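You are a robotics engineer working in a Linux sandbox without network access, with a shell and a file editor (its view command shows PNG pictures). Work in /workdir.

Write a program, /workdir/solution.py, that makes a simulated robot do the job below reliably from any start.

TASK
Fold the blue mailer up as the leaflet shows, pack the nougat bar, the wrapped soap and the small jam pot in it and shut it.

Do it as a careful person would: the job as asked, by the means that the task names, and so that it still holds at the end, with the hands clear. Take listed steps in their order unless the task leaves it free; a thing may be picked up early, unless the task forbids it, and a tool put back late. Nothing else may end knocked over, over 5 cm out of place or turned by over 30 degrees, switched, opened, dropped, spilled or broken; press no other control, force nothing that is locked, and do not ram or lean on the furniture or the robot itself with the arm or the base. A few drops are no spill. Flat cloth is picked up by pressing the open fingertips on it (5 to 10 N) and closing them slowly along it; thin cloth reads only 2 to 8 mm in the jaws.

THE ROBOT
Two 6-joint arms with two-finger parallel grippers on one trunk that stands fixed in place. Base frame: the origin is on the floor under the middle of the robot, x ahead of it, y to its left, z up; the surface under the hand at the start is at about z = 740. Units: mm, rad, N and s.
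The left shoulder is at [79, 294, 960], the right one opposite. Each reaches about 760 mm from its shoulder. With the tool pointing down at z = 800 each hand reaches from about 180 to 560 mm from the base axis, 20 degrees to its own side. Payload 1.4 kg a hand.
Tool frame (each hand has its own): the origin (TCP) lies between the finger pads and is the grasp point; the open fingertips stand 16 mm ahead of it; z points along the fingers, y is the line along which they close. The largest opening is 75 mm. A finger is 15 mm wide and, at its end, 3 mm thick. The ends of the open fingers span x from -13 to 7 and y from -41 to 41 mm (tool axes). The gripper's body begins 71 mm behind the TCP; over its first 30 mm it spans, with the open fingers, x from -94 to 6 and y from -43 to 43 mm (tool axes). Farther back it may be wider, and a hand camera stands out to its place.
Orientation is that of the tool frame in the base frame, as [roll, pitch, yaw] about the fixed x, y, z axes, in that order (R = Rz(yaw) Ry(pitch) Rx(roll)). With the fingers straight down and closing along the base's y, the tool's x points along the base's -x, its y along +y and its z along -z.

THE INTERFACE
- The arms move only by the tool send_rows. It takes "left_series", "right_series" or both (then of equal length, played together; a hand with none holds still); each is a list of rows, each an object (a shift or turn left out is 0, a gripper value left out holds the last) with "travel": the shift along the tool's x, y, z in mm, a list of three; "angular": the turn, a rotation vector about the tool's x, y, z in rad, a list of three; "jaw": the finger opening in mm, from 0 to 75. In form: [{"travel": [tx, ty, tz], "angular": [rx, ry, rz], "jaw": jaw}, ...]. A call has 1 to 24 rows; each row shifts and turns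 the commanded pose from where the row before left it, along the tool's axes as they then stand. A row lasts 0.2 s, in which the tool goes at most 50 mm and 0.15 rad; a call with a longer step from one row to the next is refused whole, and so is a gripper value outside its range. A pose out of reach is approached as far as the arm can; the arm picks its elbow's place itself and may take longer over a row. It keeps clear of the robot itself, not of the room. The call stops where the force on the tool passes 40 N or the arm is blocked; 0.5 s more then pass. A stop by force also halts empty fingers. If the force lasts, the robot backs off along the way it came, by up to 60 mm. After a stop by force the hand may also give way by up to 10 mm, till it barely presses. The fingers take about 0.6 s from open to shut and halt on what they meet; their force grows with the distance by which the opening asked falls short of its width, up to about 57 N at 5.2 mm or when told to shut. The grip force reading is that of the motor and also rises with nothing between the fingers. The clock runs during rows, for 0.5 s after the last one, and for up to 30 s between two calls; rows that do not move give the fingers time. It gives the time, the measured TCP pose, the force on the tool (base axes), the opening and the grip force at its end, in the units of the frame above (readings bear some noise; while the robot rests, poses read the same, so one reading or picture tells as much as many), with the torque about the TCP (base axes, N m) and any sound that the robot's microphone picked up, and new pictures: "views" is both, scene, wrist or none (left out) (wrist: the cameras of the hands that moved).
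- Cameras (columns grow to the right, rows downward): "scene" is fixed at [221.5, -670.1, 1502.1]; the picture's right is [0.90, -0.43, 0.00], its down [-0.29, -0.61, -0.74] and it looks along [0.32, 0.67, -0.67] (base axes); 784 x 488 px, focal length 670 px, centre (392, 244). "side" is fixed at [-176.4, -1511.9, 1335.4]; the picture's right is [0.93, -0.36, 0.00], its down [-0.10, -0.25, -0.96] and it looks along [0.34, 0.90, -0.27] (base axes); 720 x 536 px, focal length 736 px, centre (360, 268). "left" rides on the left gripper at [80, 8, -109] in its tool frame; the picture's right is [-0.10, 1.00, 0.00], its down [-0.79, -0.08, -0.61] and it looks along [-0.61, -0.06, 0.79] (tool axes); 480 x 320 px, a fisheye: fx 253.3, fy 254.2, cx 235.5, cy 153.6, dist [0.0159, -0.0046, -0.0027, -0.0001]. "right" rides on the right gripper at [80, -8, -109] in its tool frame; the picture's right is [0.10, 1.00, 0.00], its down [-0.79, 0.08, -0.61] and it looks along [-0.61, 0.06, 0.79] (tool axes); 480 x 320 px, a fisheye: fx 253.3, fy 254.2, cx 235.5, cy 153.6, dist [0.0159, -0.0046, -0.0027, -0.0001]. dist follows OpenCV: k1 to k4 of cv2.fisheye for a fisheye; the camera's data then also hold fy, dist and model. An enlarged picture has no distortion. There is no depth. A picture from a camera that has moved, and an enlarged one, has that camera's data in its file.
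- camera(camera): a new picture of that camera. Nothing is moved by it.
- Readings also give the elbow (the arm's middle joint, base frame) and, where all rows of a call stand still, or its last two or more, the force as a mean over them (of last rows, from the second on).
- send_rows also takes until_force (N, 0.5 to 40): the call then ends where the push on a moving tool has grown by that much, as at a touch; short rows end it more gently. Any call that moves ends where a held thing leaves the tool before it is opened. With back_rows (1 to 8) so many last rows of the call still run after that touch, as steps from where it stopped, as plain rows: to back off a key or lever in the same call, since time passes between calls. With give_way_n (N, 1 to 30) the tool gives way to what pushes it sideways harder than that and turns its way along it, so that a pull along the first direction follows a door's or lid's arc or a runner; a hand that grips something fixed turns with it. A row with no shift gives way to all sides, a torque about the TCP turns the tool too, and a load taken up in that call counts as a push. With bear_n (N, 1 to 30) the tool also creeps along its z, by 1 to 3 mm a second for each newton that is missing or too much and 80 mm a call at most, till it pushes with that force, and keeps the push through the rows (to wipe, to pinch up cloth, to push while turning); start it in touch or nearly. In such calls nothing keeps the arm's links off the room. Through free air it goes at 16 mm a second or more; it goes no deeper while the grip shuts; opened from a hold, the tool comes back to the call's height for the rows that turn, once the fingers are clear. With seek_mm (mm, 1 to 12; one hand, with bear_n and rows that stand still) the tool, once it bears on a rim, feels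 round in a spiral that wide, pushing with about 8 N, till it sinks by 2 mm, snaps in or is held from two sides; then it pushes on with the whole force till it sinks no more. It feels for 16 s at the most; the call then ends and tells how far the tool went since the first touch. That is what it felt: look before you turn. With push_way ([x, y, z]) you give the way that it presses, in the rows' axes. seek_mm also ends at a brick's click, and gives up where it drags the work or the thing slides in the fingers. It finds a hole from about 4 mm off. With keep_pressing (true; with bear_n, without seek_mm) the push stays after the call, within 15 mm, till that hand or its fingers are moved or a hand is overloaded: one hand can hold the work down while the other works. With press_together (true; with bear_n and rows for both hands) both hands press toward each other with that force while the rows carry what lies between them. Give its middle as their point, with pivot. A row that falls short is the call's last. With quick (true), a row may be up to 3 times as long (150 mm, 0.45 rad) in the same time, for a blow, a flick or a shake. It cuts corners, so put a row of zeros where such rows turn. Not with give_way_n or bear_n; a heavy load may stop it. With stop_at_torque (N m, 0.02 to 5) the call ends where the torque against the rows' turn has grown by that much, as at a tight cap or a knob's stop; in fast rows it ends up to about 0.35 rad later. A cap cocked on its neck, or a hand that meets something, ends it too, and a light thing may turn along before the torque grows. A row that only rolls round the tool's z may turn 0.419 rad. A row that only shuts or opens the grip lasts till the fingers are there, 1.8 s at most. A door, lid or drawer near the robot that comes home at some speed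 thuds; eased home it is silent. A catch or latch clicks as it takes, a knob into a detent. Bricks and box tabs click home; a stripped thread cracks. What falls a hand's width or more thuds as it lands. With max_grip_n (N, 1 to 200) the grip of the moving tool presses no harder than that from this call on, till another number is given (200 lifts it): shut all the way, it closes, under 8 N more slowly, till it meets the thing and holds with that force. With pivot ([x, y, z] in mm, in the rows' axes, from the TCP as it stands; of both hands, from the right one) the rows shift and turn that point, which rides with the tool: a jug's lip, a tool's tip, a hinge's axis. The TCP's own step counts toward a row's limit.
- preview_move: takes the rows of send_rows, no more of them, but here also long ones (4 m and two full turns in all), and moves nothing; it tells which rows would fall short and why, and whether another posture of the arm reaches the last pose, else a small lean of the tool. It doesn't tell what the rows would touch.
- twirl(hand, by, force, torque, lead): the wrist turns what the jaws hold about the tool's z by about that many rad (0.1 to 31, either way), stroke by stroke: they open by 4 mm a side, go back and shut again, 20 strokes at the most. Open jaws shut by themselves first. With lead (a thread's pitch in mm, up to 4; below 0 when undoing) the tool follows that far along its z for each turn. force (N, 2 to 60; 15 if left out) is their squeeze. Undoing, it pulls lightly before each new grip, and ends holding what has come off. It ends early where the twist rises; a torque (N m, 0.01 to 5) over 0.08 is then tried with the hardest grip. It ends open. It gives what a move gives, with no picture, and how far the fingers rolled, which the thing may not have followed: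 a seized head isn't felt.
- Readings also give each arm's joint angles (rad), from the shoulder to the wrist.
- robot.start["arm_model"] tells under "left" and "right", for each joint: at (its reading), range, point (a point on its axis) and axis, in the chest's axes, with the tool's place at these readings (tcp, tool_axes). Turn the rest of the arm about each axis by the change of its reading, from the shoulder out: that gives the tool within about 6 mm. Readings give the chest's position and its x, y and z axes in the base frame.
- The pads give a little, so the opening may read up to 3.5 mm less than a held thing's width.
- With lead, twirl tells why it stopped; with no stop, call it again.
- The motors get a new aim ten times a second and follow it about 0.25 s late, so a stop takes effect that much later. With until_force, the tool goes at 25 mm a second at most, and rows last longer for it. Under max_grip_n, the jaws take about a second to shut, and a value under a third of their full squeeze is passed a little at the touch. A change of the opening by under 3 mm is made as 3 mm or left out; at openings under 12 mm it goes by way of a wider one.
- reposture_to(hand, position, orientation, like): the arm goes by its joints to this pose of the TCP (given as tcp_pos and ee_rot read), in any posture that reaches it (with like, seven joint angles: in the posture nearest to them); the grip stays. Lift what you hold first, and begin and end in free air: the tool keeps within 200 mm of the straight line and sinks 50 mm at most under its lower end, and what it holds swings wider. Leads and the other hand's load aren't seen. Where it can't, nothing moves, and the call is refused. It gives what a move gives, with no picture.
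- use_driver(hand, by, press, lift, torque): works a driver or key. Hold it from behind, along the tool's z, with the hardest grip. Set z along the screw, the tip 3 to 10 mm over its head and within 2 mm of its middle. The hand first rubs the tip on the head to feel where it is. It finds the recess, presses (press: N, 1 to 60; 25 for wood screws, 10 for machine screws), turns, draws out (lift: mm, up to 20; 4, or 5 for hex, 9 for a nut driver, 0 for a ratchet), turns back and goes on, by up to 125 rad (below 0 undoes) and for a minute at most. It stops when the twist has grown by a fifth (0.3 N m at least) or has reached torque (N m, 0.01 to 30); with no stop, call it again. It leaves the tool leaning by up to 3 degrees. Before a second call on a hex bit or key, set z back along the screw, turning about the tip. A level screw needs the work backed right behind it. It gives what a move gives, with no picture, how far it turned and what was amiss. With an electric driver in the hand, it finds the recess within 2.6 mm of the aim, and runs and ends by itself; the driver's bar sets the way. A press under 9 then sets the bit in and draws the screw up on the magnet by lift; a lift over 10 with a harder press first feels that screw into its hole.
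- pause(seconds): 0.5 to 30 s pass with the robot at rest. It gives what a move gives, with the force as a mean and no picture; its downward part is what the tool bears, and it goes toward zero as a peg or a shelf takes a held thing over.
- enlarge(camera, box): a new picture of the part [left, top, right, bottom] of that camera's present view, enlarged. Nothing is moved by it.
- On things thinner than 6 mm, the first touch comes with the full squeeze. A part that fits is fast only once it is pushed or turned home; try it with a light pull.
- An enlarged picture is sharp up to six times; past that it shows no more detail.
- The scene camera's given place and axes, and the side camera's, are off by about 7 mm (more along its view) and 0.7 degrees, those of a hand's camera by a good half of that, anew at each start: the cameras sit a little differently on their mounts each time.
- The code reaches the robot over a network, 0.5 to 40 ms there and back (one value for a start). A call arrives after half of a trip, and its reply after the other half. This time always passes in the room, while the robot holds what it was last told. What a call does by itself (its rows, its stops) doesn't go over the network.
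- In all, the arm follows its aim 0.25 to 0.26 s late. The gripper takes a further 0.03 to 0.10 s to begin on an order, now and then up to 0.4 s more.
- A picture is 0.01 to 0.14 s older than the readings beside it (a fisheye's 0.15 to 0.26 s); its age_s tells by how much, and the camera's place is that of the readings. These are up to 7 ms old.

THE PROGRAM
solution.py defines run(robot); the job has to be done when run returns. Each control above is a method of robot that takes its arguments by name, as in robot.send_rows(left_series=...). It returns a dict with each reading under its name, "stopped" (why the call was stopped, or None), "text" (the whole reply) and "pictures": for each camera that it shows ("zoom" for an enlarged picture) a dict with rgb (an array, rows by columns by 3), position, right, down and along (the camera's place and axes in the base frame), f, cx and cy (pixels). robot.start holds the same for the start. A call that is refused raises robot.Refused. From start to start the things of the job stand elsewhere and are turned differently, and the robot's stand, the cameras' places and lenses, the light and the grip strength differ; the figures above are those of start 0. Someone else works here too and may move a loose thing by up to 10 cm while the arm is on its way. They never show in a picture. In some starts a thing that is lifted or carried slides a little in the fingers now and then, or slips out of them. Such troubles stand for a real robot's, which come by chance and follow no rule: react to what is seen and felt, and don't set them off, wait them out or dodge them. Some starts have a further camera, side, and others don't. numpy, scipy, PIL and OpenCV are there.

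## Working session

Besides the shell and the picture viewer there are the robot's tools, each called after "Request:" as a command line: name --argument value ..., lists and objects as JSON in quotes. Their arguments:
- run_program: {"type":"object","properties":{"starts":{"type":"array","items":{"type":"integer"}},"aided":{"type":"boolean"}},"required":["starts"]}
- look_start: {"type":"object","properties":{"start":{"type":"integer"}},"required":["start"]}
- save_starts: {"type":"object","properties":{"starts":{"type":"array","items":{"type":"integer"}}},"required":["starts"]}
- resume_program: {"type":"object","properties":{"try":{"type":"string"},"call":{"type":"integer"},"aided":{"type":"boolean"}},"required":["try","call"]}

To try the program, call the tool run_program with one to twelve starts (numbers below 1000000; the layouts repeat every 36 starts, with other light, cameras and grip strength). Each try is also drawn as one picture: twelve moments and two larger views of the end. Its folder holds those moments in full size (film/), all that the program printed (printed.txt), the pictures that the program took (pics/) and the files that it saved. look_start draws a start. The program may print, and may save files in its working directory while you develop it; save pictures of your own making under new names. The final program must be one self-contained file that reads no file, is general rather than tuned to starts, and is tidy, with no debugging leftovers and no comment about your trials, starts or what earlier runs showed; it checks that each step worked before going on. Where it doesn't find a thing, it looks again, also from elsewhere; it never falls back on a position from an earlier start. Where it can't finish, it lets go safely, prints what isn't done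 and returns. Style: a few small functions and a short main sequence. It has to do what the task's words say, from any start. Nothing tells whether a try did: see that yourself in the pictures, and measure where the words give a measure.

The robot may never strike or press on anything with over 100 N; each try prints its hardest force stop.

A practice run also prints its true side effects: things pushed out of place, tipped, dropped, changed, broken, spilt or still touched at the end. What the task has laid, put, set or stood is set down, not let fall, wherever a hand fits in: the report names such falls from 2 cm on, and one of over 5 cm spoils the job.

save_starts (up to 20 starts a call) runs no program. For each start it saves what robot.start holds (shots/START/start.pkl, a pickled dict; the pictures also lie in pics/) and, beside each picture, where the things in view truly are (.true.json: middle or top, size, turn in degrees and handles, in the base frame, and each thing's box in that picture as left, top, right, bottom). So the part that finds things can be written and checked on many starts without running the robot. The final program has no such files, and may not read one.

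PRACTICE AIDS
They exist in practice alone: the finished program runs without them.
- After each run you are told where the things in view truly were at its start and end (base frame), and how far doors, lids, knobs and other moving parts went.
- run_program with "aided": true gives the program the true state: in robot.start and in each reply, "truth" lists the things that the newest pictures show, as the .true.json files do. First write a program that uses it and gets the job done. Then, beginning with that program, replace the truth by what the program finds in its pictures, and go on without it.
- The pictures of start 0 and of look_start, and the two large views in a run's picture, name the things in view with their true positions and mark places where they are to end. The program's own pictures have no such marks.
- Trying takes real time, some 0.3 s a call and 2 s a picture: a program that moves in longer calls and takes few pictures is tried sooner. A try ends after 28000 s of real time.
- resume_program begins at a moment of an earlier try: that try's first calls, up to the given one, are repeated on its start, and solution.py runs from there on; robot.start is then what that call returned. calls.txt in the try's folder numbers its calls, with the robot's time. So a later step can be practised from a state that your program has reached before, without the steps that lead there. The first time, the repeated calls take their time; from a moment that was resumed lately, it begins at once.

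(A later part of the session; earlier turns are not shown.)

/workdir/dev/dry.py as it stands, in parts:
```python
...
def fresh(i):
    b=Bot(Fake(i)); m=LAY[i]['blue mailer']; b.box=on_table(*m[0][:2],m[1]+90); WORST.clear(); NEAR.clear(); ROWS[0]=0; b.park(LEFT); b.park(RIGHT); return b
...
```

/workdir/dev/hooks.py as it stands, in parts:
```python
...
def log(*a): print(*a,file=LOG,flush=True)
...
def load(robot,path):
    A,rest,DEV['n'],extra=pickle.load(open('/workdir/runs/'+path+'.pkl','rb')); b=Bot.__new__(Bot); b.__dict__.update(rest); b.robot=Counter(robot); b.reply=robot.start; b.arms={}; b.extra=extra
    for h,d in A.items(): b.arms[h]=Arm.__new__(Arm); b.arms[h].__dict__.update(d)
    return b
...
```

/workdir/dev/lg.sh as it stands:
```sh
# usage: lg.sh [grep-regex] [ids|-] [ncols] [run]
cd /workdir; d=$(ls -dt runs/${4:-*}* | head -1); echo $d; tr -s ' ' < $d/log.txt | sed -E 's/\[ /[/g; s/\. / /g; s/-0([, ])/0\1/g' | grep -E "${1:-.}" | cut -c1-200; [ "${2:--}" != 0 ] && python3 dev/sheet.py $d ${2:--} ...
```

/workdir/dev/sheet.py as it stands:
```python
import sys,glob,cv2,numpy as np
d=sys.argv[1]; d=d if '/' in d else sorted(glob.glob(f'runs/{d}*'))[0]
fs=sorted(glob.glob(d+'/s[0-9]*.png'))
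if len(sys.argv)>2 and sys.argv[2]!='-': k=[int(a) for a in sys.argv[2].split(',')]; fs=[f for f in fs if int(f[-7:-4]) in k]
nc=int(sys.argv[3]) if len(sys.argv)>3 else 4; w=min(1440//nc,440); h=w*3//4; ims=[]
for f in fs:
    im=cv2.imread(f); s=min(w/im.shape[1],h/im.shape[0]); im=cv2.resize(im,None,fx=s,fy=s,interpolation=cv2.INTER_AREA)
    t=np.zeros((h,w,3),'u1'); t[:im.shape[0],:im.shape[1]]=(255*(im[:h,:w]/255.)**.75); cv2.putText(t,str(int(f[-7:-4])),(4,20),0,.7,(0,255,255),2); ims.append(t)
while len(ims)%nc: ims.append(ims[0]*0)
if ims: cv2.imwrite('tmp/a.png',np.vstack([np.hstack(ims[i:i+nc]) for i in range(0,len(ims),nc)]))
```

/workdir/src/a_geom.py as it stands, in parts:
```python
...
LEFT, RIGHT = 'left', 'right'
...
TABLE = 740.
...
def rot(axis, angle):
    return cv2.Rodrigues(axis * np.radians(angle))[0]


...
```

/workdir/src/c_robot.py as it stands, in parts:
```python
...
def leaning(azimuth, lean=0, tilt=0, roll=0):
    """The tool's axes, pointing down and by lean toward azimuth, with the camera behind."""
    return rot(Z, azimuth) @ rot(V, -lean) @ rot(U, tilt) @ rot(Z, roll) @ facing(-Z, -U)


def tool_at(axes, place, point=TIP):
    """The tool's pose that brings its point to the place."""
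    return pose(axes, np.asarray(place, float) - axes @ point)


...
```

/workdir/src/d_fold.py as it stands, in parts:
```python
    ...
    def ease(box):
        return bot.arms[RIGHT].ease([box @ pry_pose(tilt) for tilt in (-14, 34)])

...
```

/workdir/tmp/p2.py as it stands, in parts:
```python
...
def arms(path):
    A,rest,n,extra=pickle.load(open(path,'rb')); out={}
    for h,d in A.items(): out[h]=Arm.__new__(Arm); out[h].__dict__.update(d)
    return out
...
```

```bash
cd /workdir && sh dev/lg.sh . 0 4 075_start44 | sed -n '/SAVED stroke_back_wall/,/FAIL/p' | grep -vE "fold_ears to|SAVED" | cut -c1-150 | head -48
```

```text
140 l 210 stroke_back_wall to 38,73,96 e 1,1,1 F -8,2,4 w 0.0 | fw=90 lbe=87 lfe=87 bw=59 [396,-175,0] y-26 t0
141 l 211 stroke_back_wall to 38,73,63 e -3,1,-1 F 0,0,7 w 0.0 | fw=90 lfe=87 bw=60 [396,-175,0] y-26 t0
142 l 213 stroke_back_wall to 12,73,53 e -5,0,-8 F 3,0,5 w 0.0 | lfe=87 lbe=93 fw=90 bw=90 [396,-175,0] y-26 t0
143 l 214 stroke_back_wall to -8,153,128 e 2,3,0 F 5,0,-4 w 0.0 | fw=90 lfe=87 bw=75 lbe=87 [396,-175,1] y-26 t0
144 l 220 raise_side to -8,125,24 e -1,0,2 F 6,-3,-3 w 0.0 | fw=90 lbe=87 [396,-175,0] y-26 t0
145 l 222 raise_side to -8,255,135 e -1,0,2 F -7,-2,1 w 0.0 | fw=90 bw=74 lfe=87 [396,-175,0] y-26 t0
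146 r 223 raise_side to -57,-68,56 e -1,-5,-2 F 2,0,1 w 2.4 | fw=91 rwt=7 bw=74 lfe=87 [391,-184,32] y-27 t12
147 l 224 raise_side to -8,185,57 e -3,2,1 F -1,2,1 w 0.0 | fw=90 low=4 rwt=7 lfe=87 bw=74 [391,-185,31] y-27 t12
148 r 226 raise_side to -57,-57,34 e 1,0,1 F -1,-6,6 w 2.4 | liw=8 fw=90 lwt=9 low=28 lfe=87 lbe=87 bw=74 [398,-177,0] y-27 t0
149 r 227 raise_side to -57,-56,33 e 1,-2,1 F 1,-6,24 w 2.4 | liw=8 fw=90 lwt=9 low=28 lfe=87 lbe=87 bw=74 [398,-177,1] y-27 t0
150 l 229 raise_side to -8,119,80 e 1,2,1 F -5,1,1 w 69.3 | liw=6 lwt=7 fw=90 low=84 lbe=87 [398,-177,0] y-27 t0
151 l 231 raise_side to -8,71,58 e 2,2,2 F -4,4,3 w 69.3 | lwt=50 liw=14 fw=90 lbe=96 bw=74 [398,-177,0] y-27 t0
152 l 232 raise_side to -8,77,17 e 7,-3,14 F -3,2,13 w 35.1 | liw=96 lwt=43 lbe=93 fw=90 bw=74 [398,-177,0] y-27 t0
153 l 234 squeeze_side to -8,90,13 e 10,-7,10 F -3,0,10 w 19.8 | liw=120 lwt=42 fw=90 bw=74 [398,-177,0] y-27 t0
154 l 236 squeeze_side to -8,90,15 e 10,-3,9 F 4,-2,4 w 9.6 | liw=124 lwt=53 fw=90 bw=75 [398,-177,1] y-27 t0
155 r 237 release_front to -57,-56,33 e -1,-1,-1 F -1,-2,0 w 40.5 | liw=123 lwt=55 fw=90 bw=75 [398,-177,1] y-27 t0
156 r 238 release_front to -57,-137,118 e 1,-1,-1 F -3,0,-2 w 40.5 | liw=122 lwt=56 fw=90 bw=76 [399,-177,1] y-26 t0
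157 l 239 carry to -17,91,21 e 7,-2,5 F -4,3,2 w 8.4 | liw=123 lwt=56 fw=90 bw=77 [411,-177,4] y-11 t2
158 l 240 carry to -8,90,15 e 5,-3,7 F -1,-2,17 w 8.4 | liw=123 lwt=56 fw=90 bw=78 [412,-177,1] y-10 t0
 LOOK 9 r fold_ears n=179/283 d [-3 -1 -1 4 -5 2.] box 403,-180,-10.4 b=76.3(78.7) l=2.7(0.0) | 412,-177,2] y-10 t1
 LOOK 10 r fold_ears n=106/130 d [0 1 -4 0 -2 -2.] box 402,-182,-11.5 b=80.3(81.3) l=2.0(?) rfe=87.0(?) | 411,-177,2] y-11 t1
172 r 264 right_back_wall to -24,-105,87 e -1,-1,1 F 4,3,-1 w 30.0 | liw=121 lwt=59 fw=90 [413,-177,2] y-10 t1
 LOOK 11 r right_back_wall n=174/378 d [0 0 8 0 -3 2.] box 402,-184,-9.2 f=88.8(89.6) b=79.3(?) l=2.2(?) rbe=87.0(88.5) | 413,-177,2] y-10 t1
175 r 267 right_back_wall to 25,-90,32 e -1,-3,1 F -2,-1,2 w 30.0 | liw=121 lwt=59 fw=90 [413,-177,2] y-10 t1
176 r 268 right_back_wall to 25,-90,32 e -2,-1,1 F 0,1,0 w 2.1 | liw=121 rbe=87 lwt=59 fw=90 [412,-178,2] y-11 t1
177 l 269 right_back_wall to -10,99,14 e 8,-4,9 F 4,-4,8 w 8.4 | liw=121 rbe=87 lwt=59 fw=90 [413,-178,2] y-11 t1
178 r 270 right_back_wall to 21,-90,27 e -1,-1,0 F -4,-1,20 w 2.1 | liw=121 rbe=87 lwt=59 fw=90 [411,-178,0] y-11 t0
179 l 271 right_back_wall to -10,99,14 e 8,-4,8 F 0,1,5 w 8.4 | liw=121 rbe=87 lwt=59 fw=90 [411,-178,0] y-11 t0
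180 r 273 right_back_wall to 6,-90,72 e -1,-2,-3 F 2,1,0 w 30.0 | liw=120 lwt=60 rbe=87 fw=90 [412,-178,2] y-11 t1
181 r 274 right_back_wall to -24,-105,87 e 0,-2,-3 F 3,1,-1 w 30.0 | liw=120 lwt=60 rbe=87 fw=90 [412,-179,2] y-11 t1
 LOOK 12 r right_back_wall n=152/361 d [0 0 -2 1 0 0.] box 402,-184,-9.8 f=88.4(89.5) b=80.8(?) l=1.6(?) rbe=87.0(87.4) | 413,-179,2] y-11 t1
184 r 276 right_back_wall to 25,-90,32 e 0,-3,1 F 0,0,3 w 30.0 | liw=120 rbe=87 lwt=60 fw=90 [413,-179,2] y-11 t1
185 r 278 right_back_wall to 25,-90,32 e -1,-2,0 F 1,1,1 w 2.1 | liw=120 lwt=59 fw=90 [412,-179,2] y-11 t1
186 l 279 right_back_wall to -11,99,14 e 8,-5,8 F -2,0,6 w 8.4 | liw=120 lwt=59 fw=90 [412,-179,2] y-11 t1
187 r 280 right_back_wall to 21,-90,27 e -4,-1,-4 F -5,-3,25 w 2.1 | liw=121 lwt=59 fw=89 [410,-179,0] y-11 t0
188 l 281 right_back_wall to -11,99,14 e 7,-5,8 F -1,-1,6 w 8.4 | liw=121 lwt=59 fw=89 [410,-179,0] y-11 t0
189 r 282 right_back_wall to 6,-90,72 e -2,0,0 F 4,1,-2 w 30.0 | liw=120 lwt=60 fw=89 [412,-180,2] y-11 t1
190 r 283 right_back_wall to -24,-105,87 e -1,1,-2 F 3,2,-1 w 30.0 | liw=120 lwt=60 fw=89 [412,-180,2] y-11 t1
 LOOK 13 r right_back_wall n=165/374 d [0 -1 1 1 -1 -0.] box 403,-186,-9.7 f=88.9(89.4) b=82.1(?) l=0.6(?) rbe=87.0(88.5) | 412,-180,2] y-11 t1
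193 r 286 right_back_wall to 24,-90,31 e -1,1,2 F 0,0,3 w 30.0 | liw=120 lwt=60 fw=89 [412,-180,3] y-10 t1
194 r 287 right_back_wall to 24,-90,31 e -1,-1,1 F 2,1,0 w 2.1 | liw=120 lwt=60 fw=89 [412,-180,2] y-10 t1
195 l 288 right_back_wall to -12,100,14 e 8,-6,8 F 2,-2,6 w 8.4 | liw=120 lwt=60 fw=89 [412,-180,2] y-10 t1
196 r 290 right_back_wall to 21,-90,27 e -10,-2,-6 F -3,-2,24 w 2.1 | liw=120 lwt=59 fw=89 [409,-179,0] y-12 t0
197 l 290 right_back_wall to -12,100,14 e 7,-6,8 F 1,-3,5 w 8.4 | liw=120 lwt=59 fw=89 [409,-179,0] y-12 t0
198 r 292 right_back_wall to 6,-90,72 e 0,-2,-1 F 3,1,-2 w 30.0 | liw=120 lwt=60 fw=89 [411,-181,2] y-11 t1
199 r 293 right_back_wall to -24,-105,87 e 2,-1,0 F 4,2,-1 w 30.0 | liw=120 lwt=60 fw=89 [411,-181,3] y-11 t1
 LOOK 14 r right_back_wall n=143/350 d [1 0 0 -1 -1 -1.] box 402,-187,-9.5 f=88.9(89.3) b=82.5(?) l=1.2(?) rbe=87.0(87.7) | 411,-181,3] y-11 t1
202 r 296 right_back_wall to 24,-90,31 e -1,-2,1 F -4,-1,1 w 30.0 | liw=120 lwt=60 fw=89 [411,-181,3] y-11 t1
```

```bash
cd /workdir && for k in 46 52 55 58 65 71; do echo == $k; tr -s ' ' < runs/075_start$k/log.txt | grep -E " sink to|heard" | sed -E 's/ (r|l) [0-9]+ sink to 24,-?90,/ \1 h/; s/\[.*//; s/(liw|riw|bw|fw)=[0-9]+ //g; s/^ ?[0-9]+ //; s/ e [-0-9]+,[-0-9]+,/ e/; s/ F [-0-9]+,[-0-9]+,/ F/; s/TEXT [0-9]+ heard: //' | awk '{h=$1; o=""; for(i=1;i<=NF;i++){ if(($i ~ /^lwt/ && h=="r")||($i ~ /^rwt/ && h=="l")||$i=="|"||$i=="w") continue; o=o" "$i}; printf "%s;",o}'; echo; done; sh dev/lg.sh . 0 4 075_start50 | sed -n '/SAVED stroke_back_wall/,/SAVED right_back/p' | grep -vE "SAVED" | cut -c1-150 | sed -n '10,22p'
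```

```text
== 46
 click, click; click, click;
== 52
 click, click; click, click;
== 55
 click, click; click, click;
== 58
 click, click; click, click;
== 65
 click, click; click, click;
== 71
 click, click; click, click;
141 r 213 raise_side to -56,-56,33 e 0,-2,1 F -1,-4,25 w 2.6 | liw=8 lwt=9 fw=90 low=26 bw=75 [384,-179,1] y-25 t0
142 l 214 raise_side to -8,119,80 e 0,2,1 F -4,0,2 w 69.0 | liw=6 lwt=7 fw=90 low=83 [384,-179,0] y-25 t0
143 l 216 raise_side to -8,71,58 e 1,1,1 F -4,4,4 w 69.0 | lwt=52 liw=14 fw=90 lbe=96 bw=75 [384,-179,0] y-25 t0
 TEXT 144 stopped in row 6 (left hand): the held thing left the tool; the commanded pose is now the measured one
146 l 220 raise_side to -8,77,17 e 8,-3,9 F -1,1,8 w 34.8 | liw=101 lwt=43 fw=90 bw=75 [385,-180,0] y-25 t0
147 l 222 squeeze_side to -8,90,13 e 9,-6,5 F 2,-2,4 w 18.3 | liw=120 lwt=46 fw=90 bw=76 [385,-180,0] y-25 t0
148 l 223 squeeze_side to -8,90,15 e 9,-3,3 F 0,1,1 w 8.7 | liw=125 lwt=54 fw=90 bw=76 [385,-179,1] y-25 t0
149 r 224 release_front to -56,-56,33 e -1,-1,0 F 4,1,-2 w 39.4 | liw=124 lwt=55 fw=90 bw=77 [385,-179,1] y-25 t0
150 r 225 release_front to -56,-137,118 e -1,-1,-1 F 1,2,-3 w 39.4 | liw=124 lwt=55 fw=90 bw=78 [384,-179,1] y-25 t0
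151 l 227 carry to -17,91,21 e 2,-1,0 F -2,2,2 w 11.6 | liw=126 lwt=49 fw=80 bw=79 [393,-175,0] y-12 t0
152 l 228 carry to -8,90,15 e 0,0,2 F 0,1,19 w 8.1 | liw=123 lwt=56 fw=80 bw=79 [394,-176,0] y-11 t0
153 r 229 fold_ears to -77,-149,125 e 0,1,1 F 2,1,-1 w 0.0 | liw=123 lwt=56 fw=80 bw=80 [394,-176,0] y-11 t0
 LOOK 8 r fold_ears n=155/282 d [0 0 -3 -3 -3 0.] box 396,-177,-10.9 b=78.8(80.2) l=1.5(-0.5) | 394,-176,0] y-11 t0
```

```bash
cd /workdir && ls runs/075_start44 | head -40 | tr '\n' ' '; sed -n '177p;179p' runs/075_start44/calls.txt | cut -c1-400; for k in 46 52 55 58 65 71; do echo == $k; tr -s ' ' < runs/075_start$k/log.txt | grep -E " press_tabs to 24|heard" | sed -E 's/ (r|l) [0-9]+ press_tabs to 24,-?90,/ \1 h/; s/\[.*//; s/(liw|riw|bw|fw)=[0-9]+ //g; s/^ ?[0-9]+ //; s/ e [-0-9]+,[-0-9]+,/ e/; s/ F [-0-9]+,[-0-9]+,/ F/; s/TEXT [0-9]+ heard: //' | grep -v h26 | awk '{h=$1; o=""; for(i=1;i<=NF;i++){ if(($i ~ /^lwt/ && h=="r")||($i ~ /^rwt/ && h=="l")||$i=="|"||$i=="w"||$i ~ /^e/) continue; o=o" "$i}; printf "%s;",o}' | sed -E 's/[lr]wt=/t/g'; echo; done
```

```text
calls.txt crease_walls.pkl film film.png fold_ears_left.pkl fold_ears_right.pkl lay_down.pkl log.txt look001.pkl look002.pkl look003.pkl look004.pkl look005.pkl look006.pkl look007.pkl look008.pkl look009.pkl look010.pkl look011.pkl look012.pkl look013.pkl look014.pkl look015.pkl pics printed.txt raise_side_left.pkl right_back_wall.pkl s001.png s002.png s003.png s004.png s005.png s006.png s007.png s008.png s009.png s010.png s011.png s012.png s013.png 177 268.8 s send_rows
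179 271.2 s send_rows
== 46
 r h14 F2 12.4 t80; click, click; r h10 F2 12.4 t80; l h14 F5 11.6 t56; l h10 F3 11.6 t57; l h6 F6 11.6 t57; l h2 F12 11.6 t60; l h1 F14 9.4 t61; l h-1 F16 9.4 t61; l h-2 F18 9.4 t62; l h-3 F18 9.4 t62; l h-4 F19 9.4 t63; l h-5 F22 9.6 t64; l h-7 F25 9.6 t65; l h-8 F26 9.6 t66; l h-9 F27 9.6 t67; l h14 F3 10.8 t60; l h10 F5 10.8 t60; l h6 F10 10.8 t71; click, click; l h2 F14 10.8 t80;
== 52
 r h14 F2 12.5 t79; click, click; r h10 F3 12.5 t81; l h14 F5 11.8 t56; l h10 F6 11.8 t58; l h6 F12 11.8 t61; l h2 F17 11.8 t64; l h1 F19 9.9 t66; l h-1 F22 9.9 t66; l h-2 F23 9.9 t66; l h-3 F24 9.9 t66; l h-4 F28 9.9 t66; l h14 F7 11.4 t61; l h10 F12 11.4 t69; l h6 F18 11.4 t69; l h5 F22 10.3 t69; l h4 F20 9.5 t76; click, click; l h2 F22 9.9 t82;
== 55
 r h14 F2 12.5 t77; click, click; r h10 F5 12.5 t80; l h14 F3 9.8 t57; l h10 F7 12.1 t59; l h6 F12 12.1 t66; l h2 F18 12.1 t69; l h1 F18 9.4 t78; click, click; l h-0 F20 9.4 t80;
== 58
 r h14 F3 12.5 t80; click, click; r h10 F2 12.5 t80; l h14 F5 10.8 t56; l h10 F7 10.6 t58; l h6 F12 10.6 t68; l h2 F17 10.6 t69; l h1 F18 9.0 t73; l h-0 F20 9.0 t74; l h-2 F22 9.0 t74; l h-3 F23 9.0 t74; l h-4 F26 9.0 t75; click, click; l h-5 F27 9.1 t80;
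== 65
 click, click; l h14 F3 9.8 t56; l h10 F5 10.6 t58; l h6 F13 10.6 t69; l h2 F18 10.6 t69; l h1 F19 9.0 t74; l h-0 F21 9.0 t74; l h-2 F23 9.0 t74; l h-3 F24 9.0 t77; click, click; l h-4 F27 9.1 t80;
== 71
 click, click; r h14 F1 12.4 t80; l h14 F2 11.3 t56; l h10 F7 11.5 t58; l h6 F11 11.5 t66; l h2 F17 11.5 t69; l h1 F16 9.2 t72; l h-0 F17 9.2 t74; l h-2 F19 9.2 t77; click, click; l h-3 F21 9.2 t80;
```

```bash
cd /workdir && for k in 46 65 71; do echo == $k; sh dev/lg.sh . 0 4 075_start$k | sed -n '/SAVED pack_goods/,/FAIL/p' | grep -E "drag|TEXT|GOOD nou|pack_goods to" | sed -E 's/ (soap|pot)\[[^ ]*//g; s/\| [a-z]+=.*//; s/array//' | cut -c1-130 | sed -n '1,17p'; done
```

```text
== 46
 GOOD nougat bar 0.47 (([726., -34.]), 104) | bar[711,-30,8]y100t0
 GOOD nougat bar 0.39 (([593., 90.]), 153) | bar[711,-30,8]y100t0
 GOOD nougat bar 0.56 (([725., -33.]), 100) | bar[711,-30,8]y100t0
263 l 403 pack_goods to -141,212,84 e -1,2,-2 F 4,0,-1 w 74.2 
278 l 428 pack_goods to -73,266,79 e -1,1,1 F -10,-5,0 w 75.0 
293 l 454 pack_goods to 108,332,83 e -2,0,0 F -9,-3,1 w 74.4 
 GOOD nougat bar 0.63 (([725., -35.]), 100) | bar[711,-30,8]y100t0
296 l 457 drag to 134,336,26 e 0,0,1 F 9,2,-3 w 0.0 
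297 l 458 drag to 134,336,20 e -10,-2,-16 F -3,-1,1 w 0.0 
299 l 465 drag to -153,183,18 e -10,0,-8 F 3,1,-1 w 0.0 
300 l 466 drag to -153,183,78 e 0,0,0 F 0,0,-2 w 0.0 
 GOOD nougat bar 0.40 (([190., 155.]), 67) | bar[773,19,8]y93t0
 GOOD nougat bar 0.39 (([595., 89.]), 154) | bar[773,19,8]y93t0
 GOOD nougat bar 0.66 (([788., 14.]), 93) | bar[773,19,8]y93t0
 TEXT 310 left hand out of reach, approached as far as the arm can: row 7 (row 7: the arm is stretched; short by 10.0 mm and 0.017
 TEXT 311 left hand out of reach, approached as far as the arm can: row 1 (row 1: the arm is stretched; short by 42.0 mm and 0.087
 TEXT 312 left hand out of reach, approached as far as the arm can: row 1 (row 1: the arm is stretched; short by 40.0 mm and 0.087
== 65
 GOOD nougat bar 0.46 (([190., 143.]), 58) | bar[700,3,8]y-179t0
 GOOD nougat bar 0.35 (([296., 164.]), 55) | bar[700,3,8]y-179t0
 GOOD nougat bar 0.79 (([707., 0.]), 0) | bar[700,3,8]y-179t0
235 l 360 pack_goods to -171,158,81 e 2,-4,-3 F 5,0,-1 w 74.9 
250 l 384 pack_goods to -117,296,82 e 0,-1,-3 F 7,2,-1 w 74.6 
268 l 410 pack_goods to 65,314,84 e -2,-2,-1 F 1,1,2 w 75.0 
 GOOD nougat bar 0.78 (([706., 3.]), 0) | bar[700,3,8]y-179t0
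271 l 413 drag to 85,321,26 e -2,-2,-1 F -2,-1,1 w 0.0 
272 l 414 drag to 85,321,20 e 0,-1,-3 F 7,0,4 w 0.0 
274 l 420 drag to -158,143,18 e -9,-1,-9 F 5,0,-4 w 0.0 
275 l 422 drag to -159,143,78 e -2,-1,-3 F 1,0,-3 w 0.0 
 GOOD nougat bar 0.46 (([191., 142.]), 58) | bar[700,3,8]y-179t0
 GOOD nougat bar 0.37 (([587., 106.]), 158) | bar[700,3,8]y-179t0
 GOOD nougat bar 0.79 (([707., 0.]), 0) | bar[700,3,8]y-179t0
 GOOD nougat bar 0.80 (([708., -1.]), 2) | bar[700,3,8]y-179t0
288 l 441 pack_goods to 67,313,84 e -3,-2,-3 F -11,-3,0 w 75.0 
 GOOD nougat bar 0.79 (([707., 5.]), 0) | bar[700,3,8]y-179t0
== 71
 GOOD nougat bar 0.46 (([187., 133.]), 57) | bar[761,147,8]y-63t0
 GOOD nougat bar 0.73 (([757., 153.]), 117) | bar[761,147,8]y-63t0
 GOOD nougat bar 0.42 (([756., 151.]), 117) | bar[761,147,8]y-63t0
220 l 337 pack_goods to -154,231,81 e 0,0,-1 F 7,1,-1 w 75.0 
235 l 361 pack_goods to -51,323,83 e 1,0,-1 F -9,-3,1 w 75.0 
250 l 387 pack_goods to -5,487,83 e 2,0,2 F -4,-2,-1 w 74.5 
 GOOD nougat bar 0.63 (([755., 152.]), 116) | bar[761,147,8]y-63t0
253 l 390 drag to 14,497,25 e 1,1,2 F -11,-6,1 w 0.0 
254 l 391 drag to 14,497,19 e -1,1,-3 F -8,-6,6 w 0.0 
256 l 398 drag to -156,165,18 e -10,1,-7 F 4,1,-3 w 0.0 
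257 l 400 drag to -156,165,78 e -1,2,-1 F 1,-1,-3 w 0.0 
 GOOD nougat bar 0.47 (([187., 133.]), 57) | bar[761,147,8]y-64t0
 GOOD nougat bar 0.71 (([757., 153.]), 117) | bar[761,147,8]y-64t0
264 l 410 pack_goods to -5,487,83 e 0,1,1 F -12,-7,1 w 75.0 
 GOOD nougat bar 0.63 (([756., 154.]), 115) | bar[761,147,8]y-64t0
267 l 413 drag to 14,499,25 e 0,1,2 F -10,-7,3 w 0.0 
268 l 414 drag to 14,499,19 e -2,0,-2 F 5,4,3 w 0.0 
```

View /workdir/runs/075_start71/film.png

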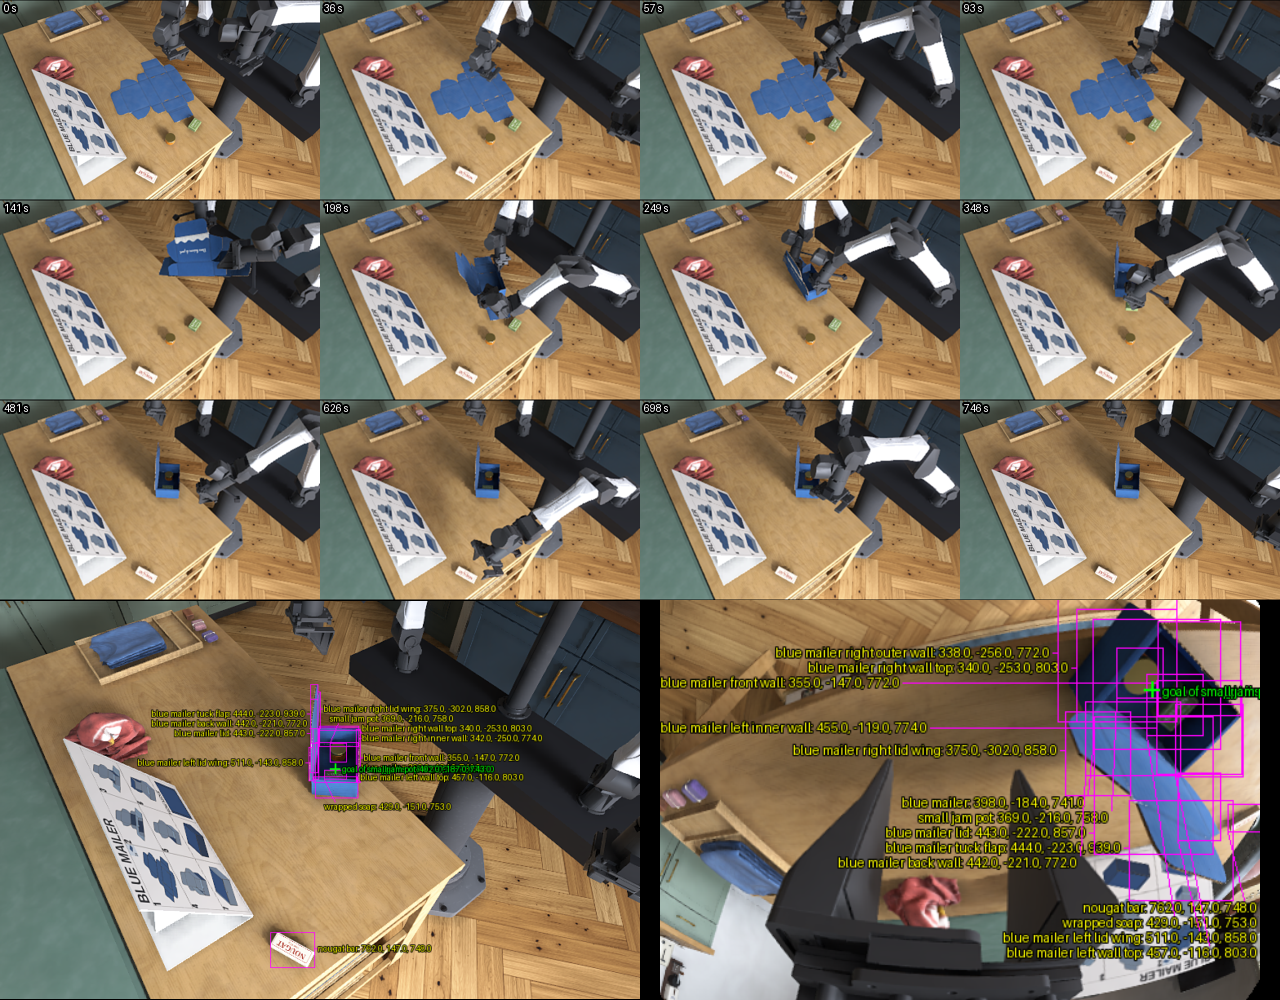

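```bash
cd /workdir && sh dev/lg.sh . 0 4 075_start65 | sed -n '/SAVED packjam/,/FAIL/p' | sed -E 's/ (soap|bar)\[[^ ]*//g; s/\| [a-z]+=.*//; s/array//' | cut -c1-130 | sed -n '1,22p'; grep -c . runs/075_start65/log.txt; for k in 46 52 55 58 71; do echo == $k; tr -s ' ' < runs/075_start$k/log.txt | grep -E "SAVED pack[a-z]|(pack|holding) to|TEXT.*left the" | sed -n '/SAVED pack/,$p' | sed -E 's/.* w ([0-9.]+).*/\1/; s/SAVED pack//; s/ at call.*//; s/.*TEXT.*/LEFT/' | tr '\n' ' '; echo; done
```

```text
SAVED packjam at call 252
253 l 386 pack to -103,301,12 e 0,-1,-2 F -3,1,1 w 66.7 
254 l 392 pack to -103,301,13 e -1,-1,-3 F 6,1,-4 w 0.0 
255 l 394 pack to -108,300,48 e -1,-1,-3 F -1,-1,-2 w 0.0 
256 l 396 survey_goods to -354,204,196 e 1,-2,-3 F 5,1,1 w 75.0 
 GOOD jam pot 0.13 (([440., 185.]), -12) | pot[460,55,22]y147t89
259 l 399 survey_goods to -255,288,196 e -1,-2,-2 F -7,-3,-2 w 75.0 
 GOOD jam pot 0.22 (([472., 69.]), -12) | pot[460,55,22]y147t89
262 l 402 survey_goods to -115,262,197 e -1,0,0 F 7,3,2 w 75.0 
 GOOD jam pot 0.13 (([554., 181.]), -12) | pot[460,55,22]y147t89
265 l 406 survey_goods to -154,138,197 e -1,-1,-4 F -1,1,-2 w 75.0 
 GOOD jam pot 0.11 (([321., -30.]), -12) | pot[460,55,22]y147t89
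268 l 410 pack_goods to 65,314,84 e -2,-2,-1 F 1,1,2 w 75.0 
 GOOD nougat bar 0.78 (([706., 3.]), 0) | pot[460,55,22]y147t89
271 l 413 drag to 85,321,26 e -2,-2,-1 F -2,-1,1 w 0.0 
272 l 414 drag to 85,321,20 e 0,-1,-3 F 7,0,4 w 0.0 
274 l 420 drag to -158,143,18 e -9,-1,-9 F 5,0,-4 w 0.0 
275 l 422 drag to -159,143,78 e -2,-1,-3 F 1,0,-3 w 0.0 
276 l 424 survey_goods to -354,204,196 e -1,-1,-4 F -1,-1,-2 w 75.0 
 GOOD nougat bar 0.46 (([191., 142.]), 58) | pot[426,69,22]y110t89
 GOOD jam pot 0.14 (([269., 92.]), -12) | pot[426,69,22]y110t89
279 l 427 survey_goods to -255,288,196 e -3,-1,-2 F -2,-2,0 w 75.0 
484
== 46
jam 67.2 44.4 44.4 44.4 44.4 44.4 44.4 44.4 51.4 51.4 soap 62.0 39.6 39.6 39.6 39.6 39.6 39.6 39.6 46.4 46.4 
== 52
jam 66.9 44.1 44.1 44.1 44.1 44.1 44.1 44.1 50.9 50.9 noug 52.1 29.3 29.3 29.3 29.3 29.3 29.3 29.3 36.5 36.5 soap 61.9 39.9 39.9 39.9 39.9 39.9 39.9 39.9 46.7 46.7 
== 55
soap 61.6 39.8 39.8 39.8 39.8 39.8 39.8 39.8 46.4 46.4 noug 51.5 29.2 29.2 29.2 29.2 29.2 29.2 29.2 36.3 36.3 jam 67.1 44.1 44.1 44.1 44.1 44.1 44.1 44.1 51.1 51.1 
== 58
jam 66.6 44.0 44.0 44.0 44.0 44.0 44.0 44.0 51.0 51.0 soap 61.9 39.5 39.5 39.5 39.5 39.5 39.5 39.5 46.5 46.5 noug 51.5 29.1 29.1 29.3 29.3 29.3 29.3 29.3 36.3 36.3 
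== 71
soap 62.1 39.3 39.3 39.3 39.3 39.3 39.3 39.3 46.2 46.2 jam 66.9 44.6 44.6 44.6 44.6 44.6 44.6 44.6 51.5 51.5 
```

```bash
cd /workdir && cat dev/dry.py; cat tmp/d4.py; python3 - <<'E'
import pickle
s=pickle.load(open('/workdir/shots/0/start.pkl','rb')); print(s['arm_model']['left']['range'])
E
```

```text
import pickle,sys,glob
for f in sorted(glob.glob('/workdir/src/[a-g]_*.py')): exec(open(f).read())
np.set_printoptions(precision=1,suppress=True,linewidth=200)
class Fake:
    def pause(s,**k): pass
    def __init__(s,i): s.start=pickle.load(open(f'/workdir/shots/{i}/start.pkl','rb'))
GRID=np.array([(u,v,0.) for u in np.arange(-117,283,7) for v in np.arange(-221,222,7)]); _o=[];_p=[]
for i,(n,(*_,o)) in enumerate(PANELS.items()): m=inside(o,GRID); _p+=list(GRID[m])+[(*c,0) for c in o]; _o+=[i]*(m.sum()+len(o))
_o=np.array(_o);_p=np.array(_p); OWN=[list(PANELS)[i] for i in _o]
def cloud(f): return on_panels(f,_o,_p)
def boxd(P,lo,hi): return norm(np.maximum(0,np.maximum(vec(*lo)-P,P-vec(*hi))),axis=1)
def hand_dist(P):
    cyl=np.hypot(np.maximum(0,np.hypot(P[:,0]+44,P[:,1])-32),np.maximum(0,np.maximum(-250-P[:,2],P[:,2]+85)))
    return np.min([boxd(P,(-100,-45,-85),(10,45,-52)),cyl,boxd(P,(0,-20,-128),(100,20,-98))],0)
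NEAR={}
def near(lim=12): return [(k,v) for k,v in NEAR.items() if v[0]<lim]
WORST={}; ROWS=[0]
def send(self,hand,ticks,options,again=2):
    arm=self.arms[hand]; q=getattr(arm,'fq',arm.rest); f=sys._getframe(2); f=f.f_back if f.f_code.co_name=='move' else f; key=(f.f_code.co_name,f.f_lineno,hand[0])
    for T,w in ticks:
        q,e=arm.inverse(T,q); m=abs(q[:,None]-arm.limits).min(1); room=min(apply(T,(0,0,-240))[0]-125,(T@arm.mount)[0,3]-170)
        WORST[key]=min(WORST.get(key,(9,)),(round(m.min()-e/50,2),f'q{m.argmin()+1}'),(round(room/150,2),'body'))
        G=arm.true_tool(q); P=apply(inv(G)@self.box,cloud(self.folds)); d=hand_dist(P)
        k=d.argmin(); NEAR[key]=min(NEAR.get(key,(999,)),(round(d[k]),OWN[k]))
    arm.fq=q; arm.sent=T; self.reply={**self.reply,hand+'_joint angles':np.insert(q,2,0)}; ROWS[0]+=len(ticks)*.2+.7; self.clicks+=1
class Any(float):
    __lt__=__gt__=lambda a,b:True
Bot.send=send; Bot.opening=lambda s,h:Any(68); Bot.measured=lambda s,h:s.arms[h].goal
Bot.photograph=lambda s,h:None; find_blank=lambda *a:None
def look(s,h,loose={},**k):
    for n in loose: s.folds.setdefault(n,0)
    return True
Bot.look=look
LAY=pickle.load(open('/workdir/tmp/lay2.pkl','rb'))
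def fresh(i):
    b=Bot(Fake(i)); m=LAY[i]['blue mailer']; b.box=on_table(*m[0][:2],m[1]+90); WORST.clear(); NEAR.clear(); ROWS[0]=0; b.park(LEFT); b.park(RIGHT); return b
def bad(lim=.12): return [(k,v) for k,v in WORST.items() if v[0]<lim]
exec(open('/workdir/dev/dry.py').read())
N={'nougat bar':'nougat bar','soap':'wrapped soap','jam pot':'small jam pot'}
Bot.photograph=lambda s,h:None
_drag,_pack=drag,pack
def drag(b,s,e):
    _drag(b,s,e); g=CUR[0]; P=TRUE[g.name]; a=b.arms[LEFT]; TRUE[g.name]=pose(rot(Z,heading(P[:,0])+a.bearing(HANDY_SPOT)-a.bearing(P[:3,3])),HANDY_SPOT); OUT.append('drag '+g.name[:4]+f' {np.degrees(np.arccos(-s[2,2])):.0f}')
def pack(b,g,t,l): OUT.append(g.name[:4]+f' {np.degrees(np.arccos(-t[2,2])):.0f}'); return _pack(b,g,t,l)
def find_good(sight,g,m): CUR[:]=[g]; return (.7 if len(m)==9 else .5),TRUE[g.name]
CUR=[]; ALL={}; AN={}
for i in range(36):
    b=fresh(i); b.box=on_table(395,-185,-40); b.folds={'front':89,'back':89,**{f'{h} {n}':90 for h in SIDE for n in('front ear','back ear','outer','top','inner')}}
    b.move(LEFT,astride(1,150)); b.move(LEFT,astride(1,24)); WORST.clear(); NEAR.clear(); release_side(b,LEFT)
    TRUE={g.name:pose(rot(Z,LAY[i][N[g.name]][1]),(*LAY[i][N[g.name]][0][:2],TABLE)) for g in GOODS}; OUT=[]
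    try: pack_goods(b)
    except Stuck as e: OUT=OUT[:5]+[str(e)]
    print(i,OUT,[(k[0],k[1],float(v[0]),v[1]) for k,v in bad(.05)],[(k[1],*v) for k,v in near(3)])
[[-2.58309, 3.01942], [-1.53589, 2.05949], [0.0, 0.0], [0.03491, 3.05433], [-1.53589, 1.53589], [0.03491, 3.10669], [-2.05949, 2.05949]]
```

```bash
cd /workdir && cat > tmp/g1.py <<'E'
import glob,re,sys,numpy as np
K={'nougat':'bar','soap':'soap','jam':'pot'}
for d in sorted(sum([glob.glob(f'runs/{r}_*') for r in sys.argv[1:]],[])):
    L=open(d+'/log.txt').read().split('\n'); o=[]
    for i,l in enumerate(L):
        if l.startswith('SAVED pack') and not l.startswith('SAVED pack_goods'):
            g=L[i-1]; m=re.search(r'GOOD (\w+).* ([\d.]+) \(array\(\[\s*([-\d.]+),\s*([-\d.]+)\]\), (-?\d+)',g); t=re.search(K[m.group(1)]+r'\[(-?\d+),(-?\d+),\d+\]y(-?\d+)',g)
            if not t: continue
            e=np.array([float(m.group(3))-int(t.group(1)),float(m.group(4))-int(t.group(2))]); r=np.array([int(t.group(1))-60,int(t.group(2))-300.]); n=np.linalg.norm(r); r/=n
            o.append(f"{m.group(1)[:4]} s{m.group(2)} r{n:.0f} rad{e@r:.0f} tan{e@[-r[1],r[0]]:.0f} yaw{(int(m.group(5))-int(t.group(3))+90)%180-90 if m.group(1)!='jam' else ''}")
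    if o: print(d[5:],' | '.join(o))
E
python3 tmp/g1.py 063 072 075; sh dev/lg.sh . 0 4 075_start65 | grep -B6 "SAVED packjam" | cut -c1-170|head -8; ls runs/075_start65/pics | sed -n '38,46p' | tr '\n' ' '
```

```text
063_start0 jam s0.69 r261 rad7 tan6 yaw | soap s0.80 r321 rad9 tan6 yaw-1 | noug s0.87 r433 rad9 tan5 yaw0
072_start27 soap s0.49 r331 rad3 tan3 yaw1 | jam s0.66 r426 rad3 tan1 yaw | noug s0.88 r524 rad5 tan0 yaw-1
075_start46 jam s0.55 r446 rad13 tan4 yaw | soap s0.69 r519 rad15 tan5 yaw1
075_start52 jam s0.68 r318 rad-4 tan-1 yaw | noug s0.83 r403 rad-4 tan6 yaw0 | soap s0.48 r520 rad-5 tan6 yaw0
075_start55 soap s0.48 r407 rad-2 tan1 yaw0 | noug s0.84 r483 rad-1 tan-3 yaw-2 | jam s0.67 r567 rad-1 tan-2 yaw
075_start58 jam s0.67 r272 rad-5 tan4 yaw | soap s0.62 r398 rad-4 tan9 yaw1 | noug s0.89 r517 rad-3 tan6 yaw0
075_start65 soap s0.82 r424 rad5 tan5 yaw-2 | jam s0.65 r494 rad6 tan3 yaw
075_start71 soap s0.49 r445 rad-7 tan1 yaw-1 | jam s0.66 r574 rad-9 tan1 yaw
246 l 376 pack to 0,47,21 e -2,-2,-3 F -7,1,2 w 39.7 | liw=100 lwt=79 fw=89 bw=89 riw=98 [401,-185,0] y-40 t0
247 l 377 pack to 0,47,13 e -1,-2,-1 F 1,-1,2 w 39.7 | liw=100 lwt=79 fw=89 bw=89 riw=98 [401,-185,0] y-40 t0
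248 l 379 pack to 0,47,23 e -1,-1,-4 F 3,-1,-3 w 46.7 | liw=100 lwt=79 fw=89 bw=89 riw=98 [402,-181,0] y-41 t0
249 l 382 pack to -30,175,133 e 0,-1,-4 F 1,-1,-1 w 46.7 | lwt=79 liw=100 fw=89 bw=89 [402,-181,0] y-41 t0
250 l 384 pack_goods to -117,296,82 e 0,-1,-3 F 7,2,-1 w 74.6 | rwt=81 lwt=79 liw=100 riw=98 [402,-181,0] y-41 t0
 GOOD jam pot 0.65 (array([524., 113.]), -12) | bar[700,3,8]y-179t0 soap[434,-150,13]y-40t0 pot[517,113,15]y152t0
SAVED packjam at call 252
053_left.png 057_left.json 057_left.png 061_left.json 061_left.png 064_left.json 064_left.png 068_left.json 068_left.png 
```

```bash
cd /workdir && cat > tmp/r1.py <<'E'
exec(open('/workdir/dev/dry.py').read())
b=fresh(0); arm=b.arms[LEFT]
for lean in 22,32,37,42,47,50,55:
    o=[]
    for turn in 0,15,30,45:
        for r in range(800,400,-4):
            spot=arm.points[0]*(1,1,0)+rot(Z,-20)@U*r+Z*(TABLE+7)
            if arm.ease([tool_at(leaning(-20+turn,lean),spot)])>.02: break
        o.append(r)
    T=tool_at(leaning(0,lean),(0,0,7)); print(lean,o,'camera z',(T@arm.mount)[2,3].round(0))
print(arm.points)
E
python3 tmp/r1.py
```

```text
22 [588, 584, 580, 568] camera z 93.0
32 [632, 628, 616, 600] camera z 70.0
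37 [652, 648, 636, 616] camera z 58.0
42 [672, 668, 652, 628] camera z 46.0
47 [692, 684, 668, 640] camera z 33.0
50 [700, 696, 676, 648] camera z 26.0
55 [716, 712, 692, 660] camera z 13.0
[[  59.9  299.9  919.1]
 [  79.   294.1  960. ]
 [ 141.2  275.3 1215.9]
 [ 382.7  202.5 1218. ]
 [ 420.7  191.1 1144. ]
 [ 382.9  202.3 1108.7]]
```

```bash
cd /workdir && python3 - <<'E'
import cv2,glob
fs=sorted(glob.glob('runs/075_start71/film/*'))
print(fs)
im=cv2.imread(fs[9]); print(im.shape)
h,w=im.shape[:2]
c=im[int(h*.45):,int(w*.35):int(w*.85)]
cv2.imwrite('tmp/a.png',cv2.resize(c,None,fx=2,fy=2,interpolation=cv2.INTER_CUBIC))
E
```

```text
['runs/075_start71/film/00_0s.png', 'runs/075_start71/film/01_36s.png', 'runs/075_start71/film/02_57s.png', 'runs/075_start71/film/03_93s.png', 'runs/075_start71/film/04_141s.png', 'runs/075_start71/film/05_198s.png', 'runs/075_start71/film/06_249s.png', 'runs/075_start71/film/07_348s.png', 'runs/075_start71/film/08_481s.png', 'runs/075_start71/film/09_626s.png', 'runs/075_start71/film/10_698s.png', 'runs/075_start71/film/11_746s.png']
(400, 640, 3)
```

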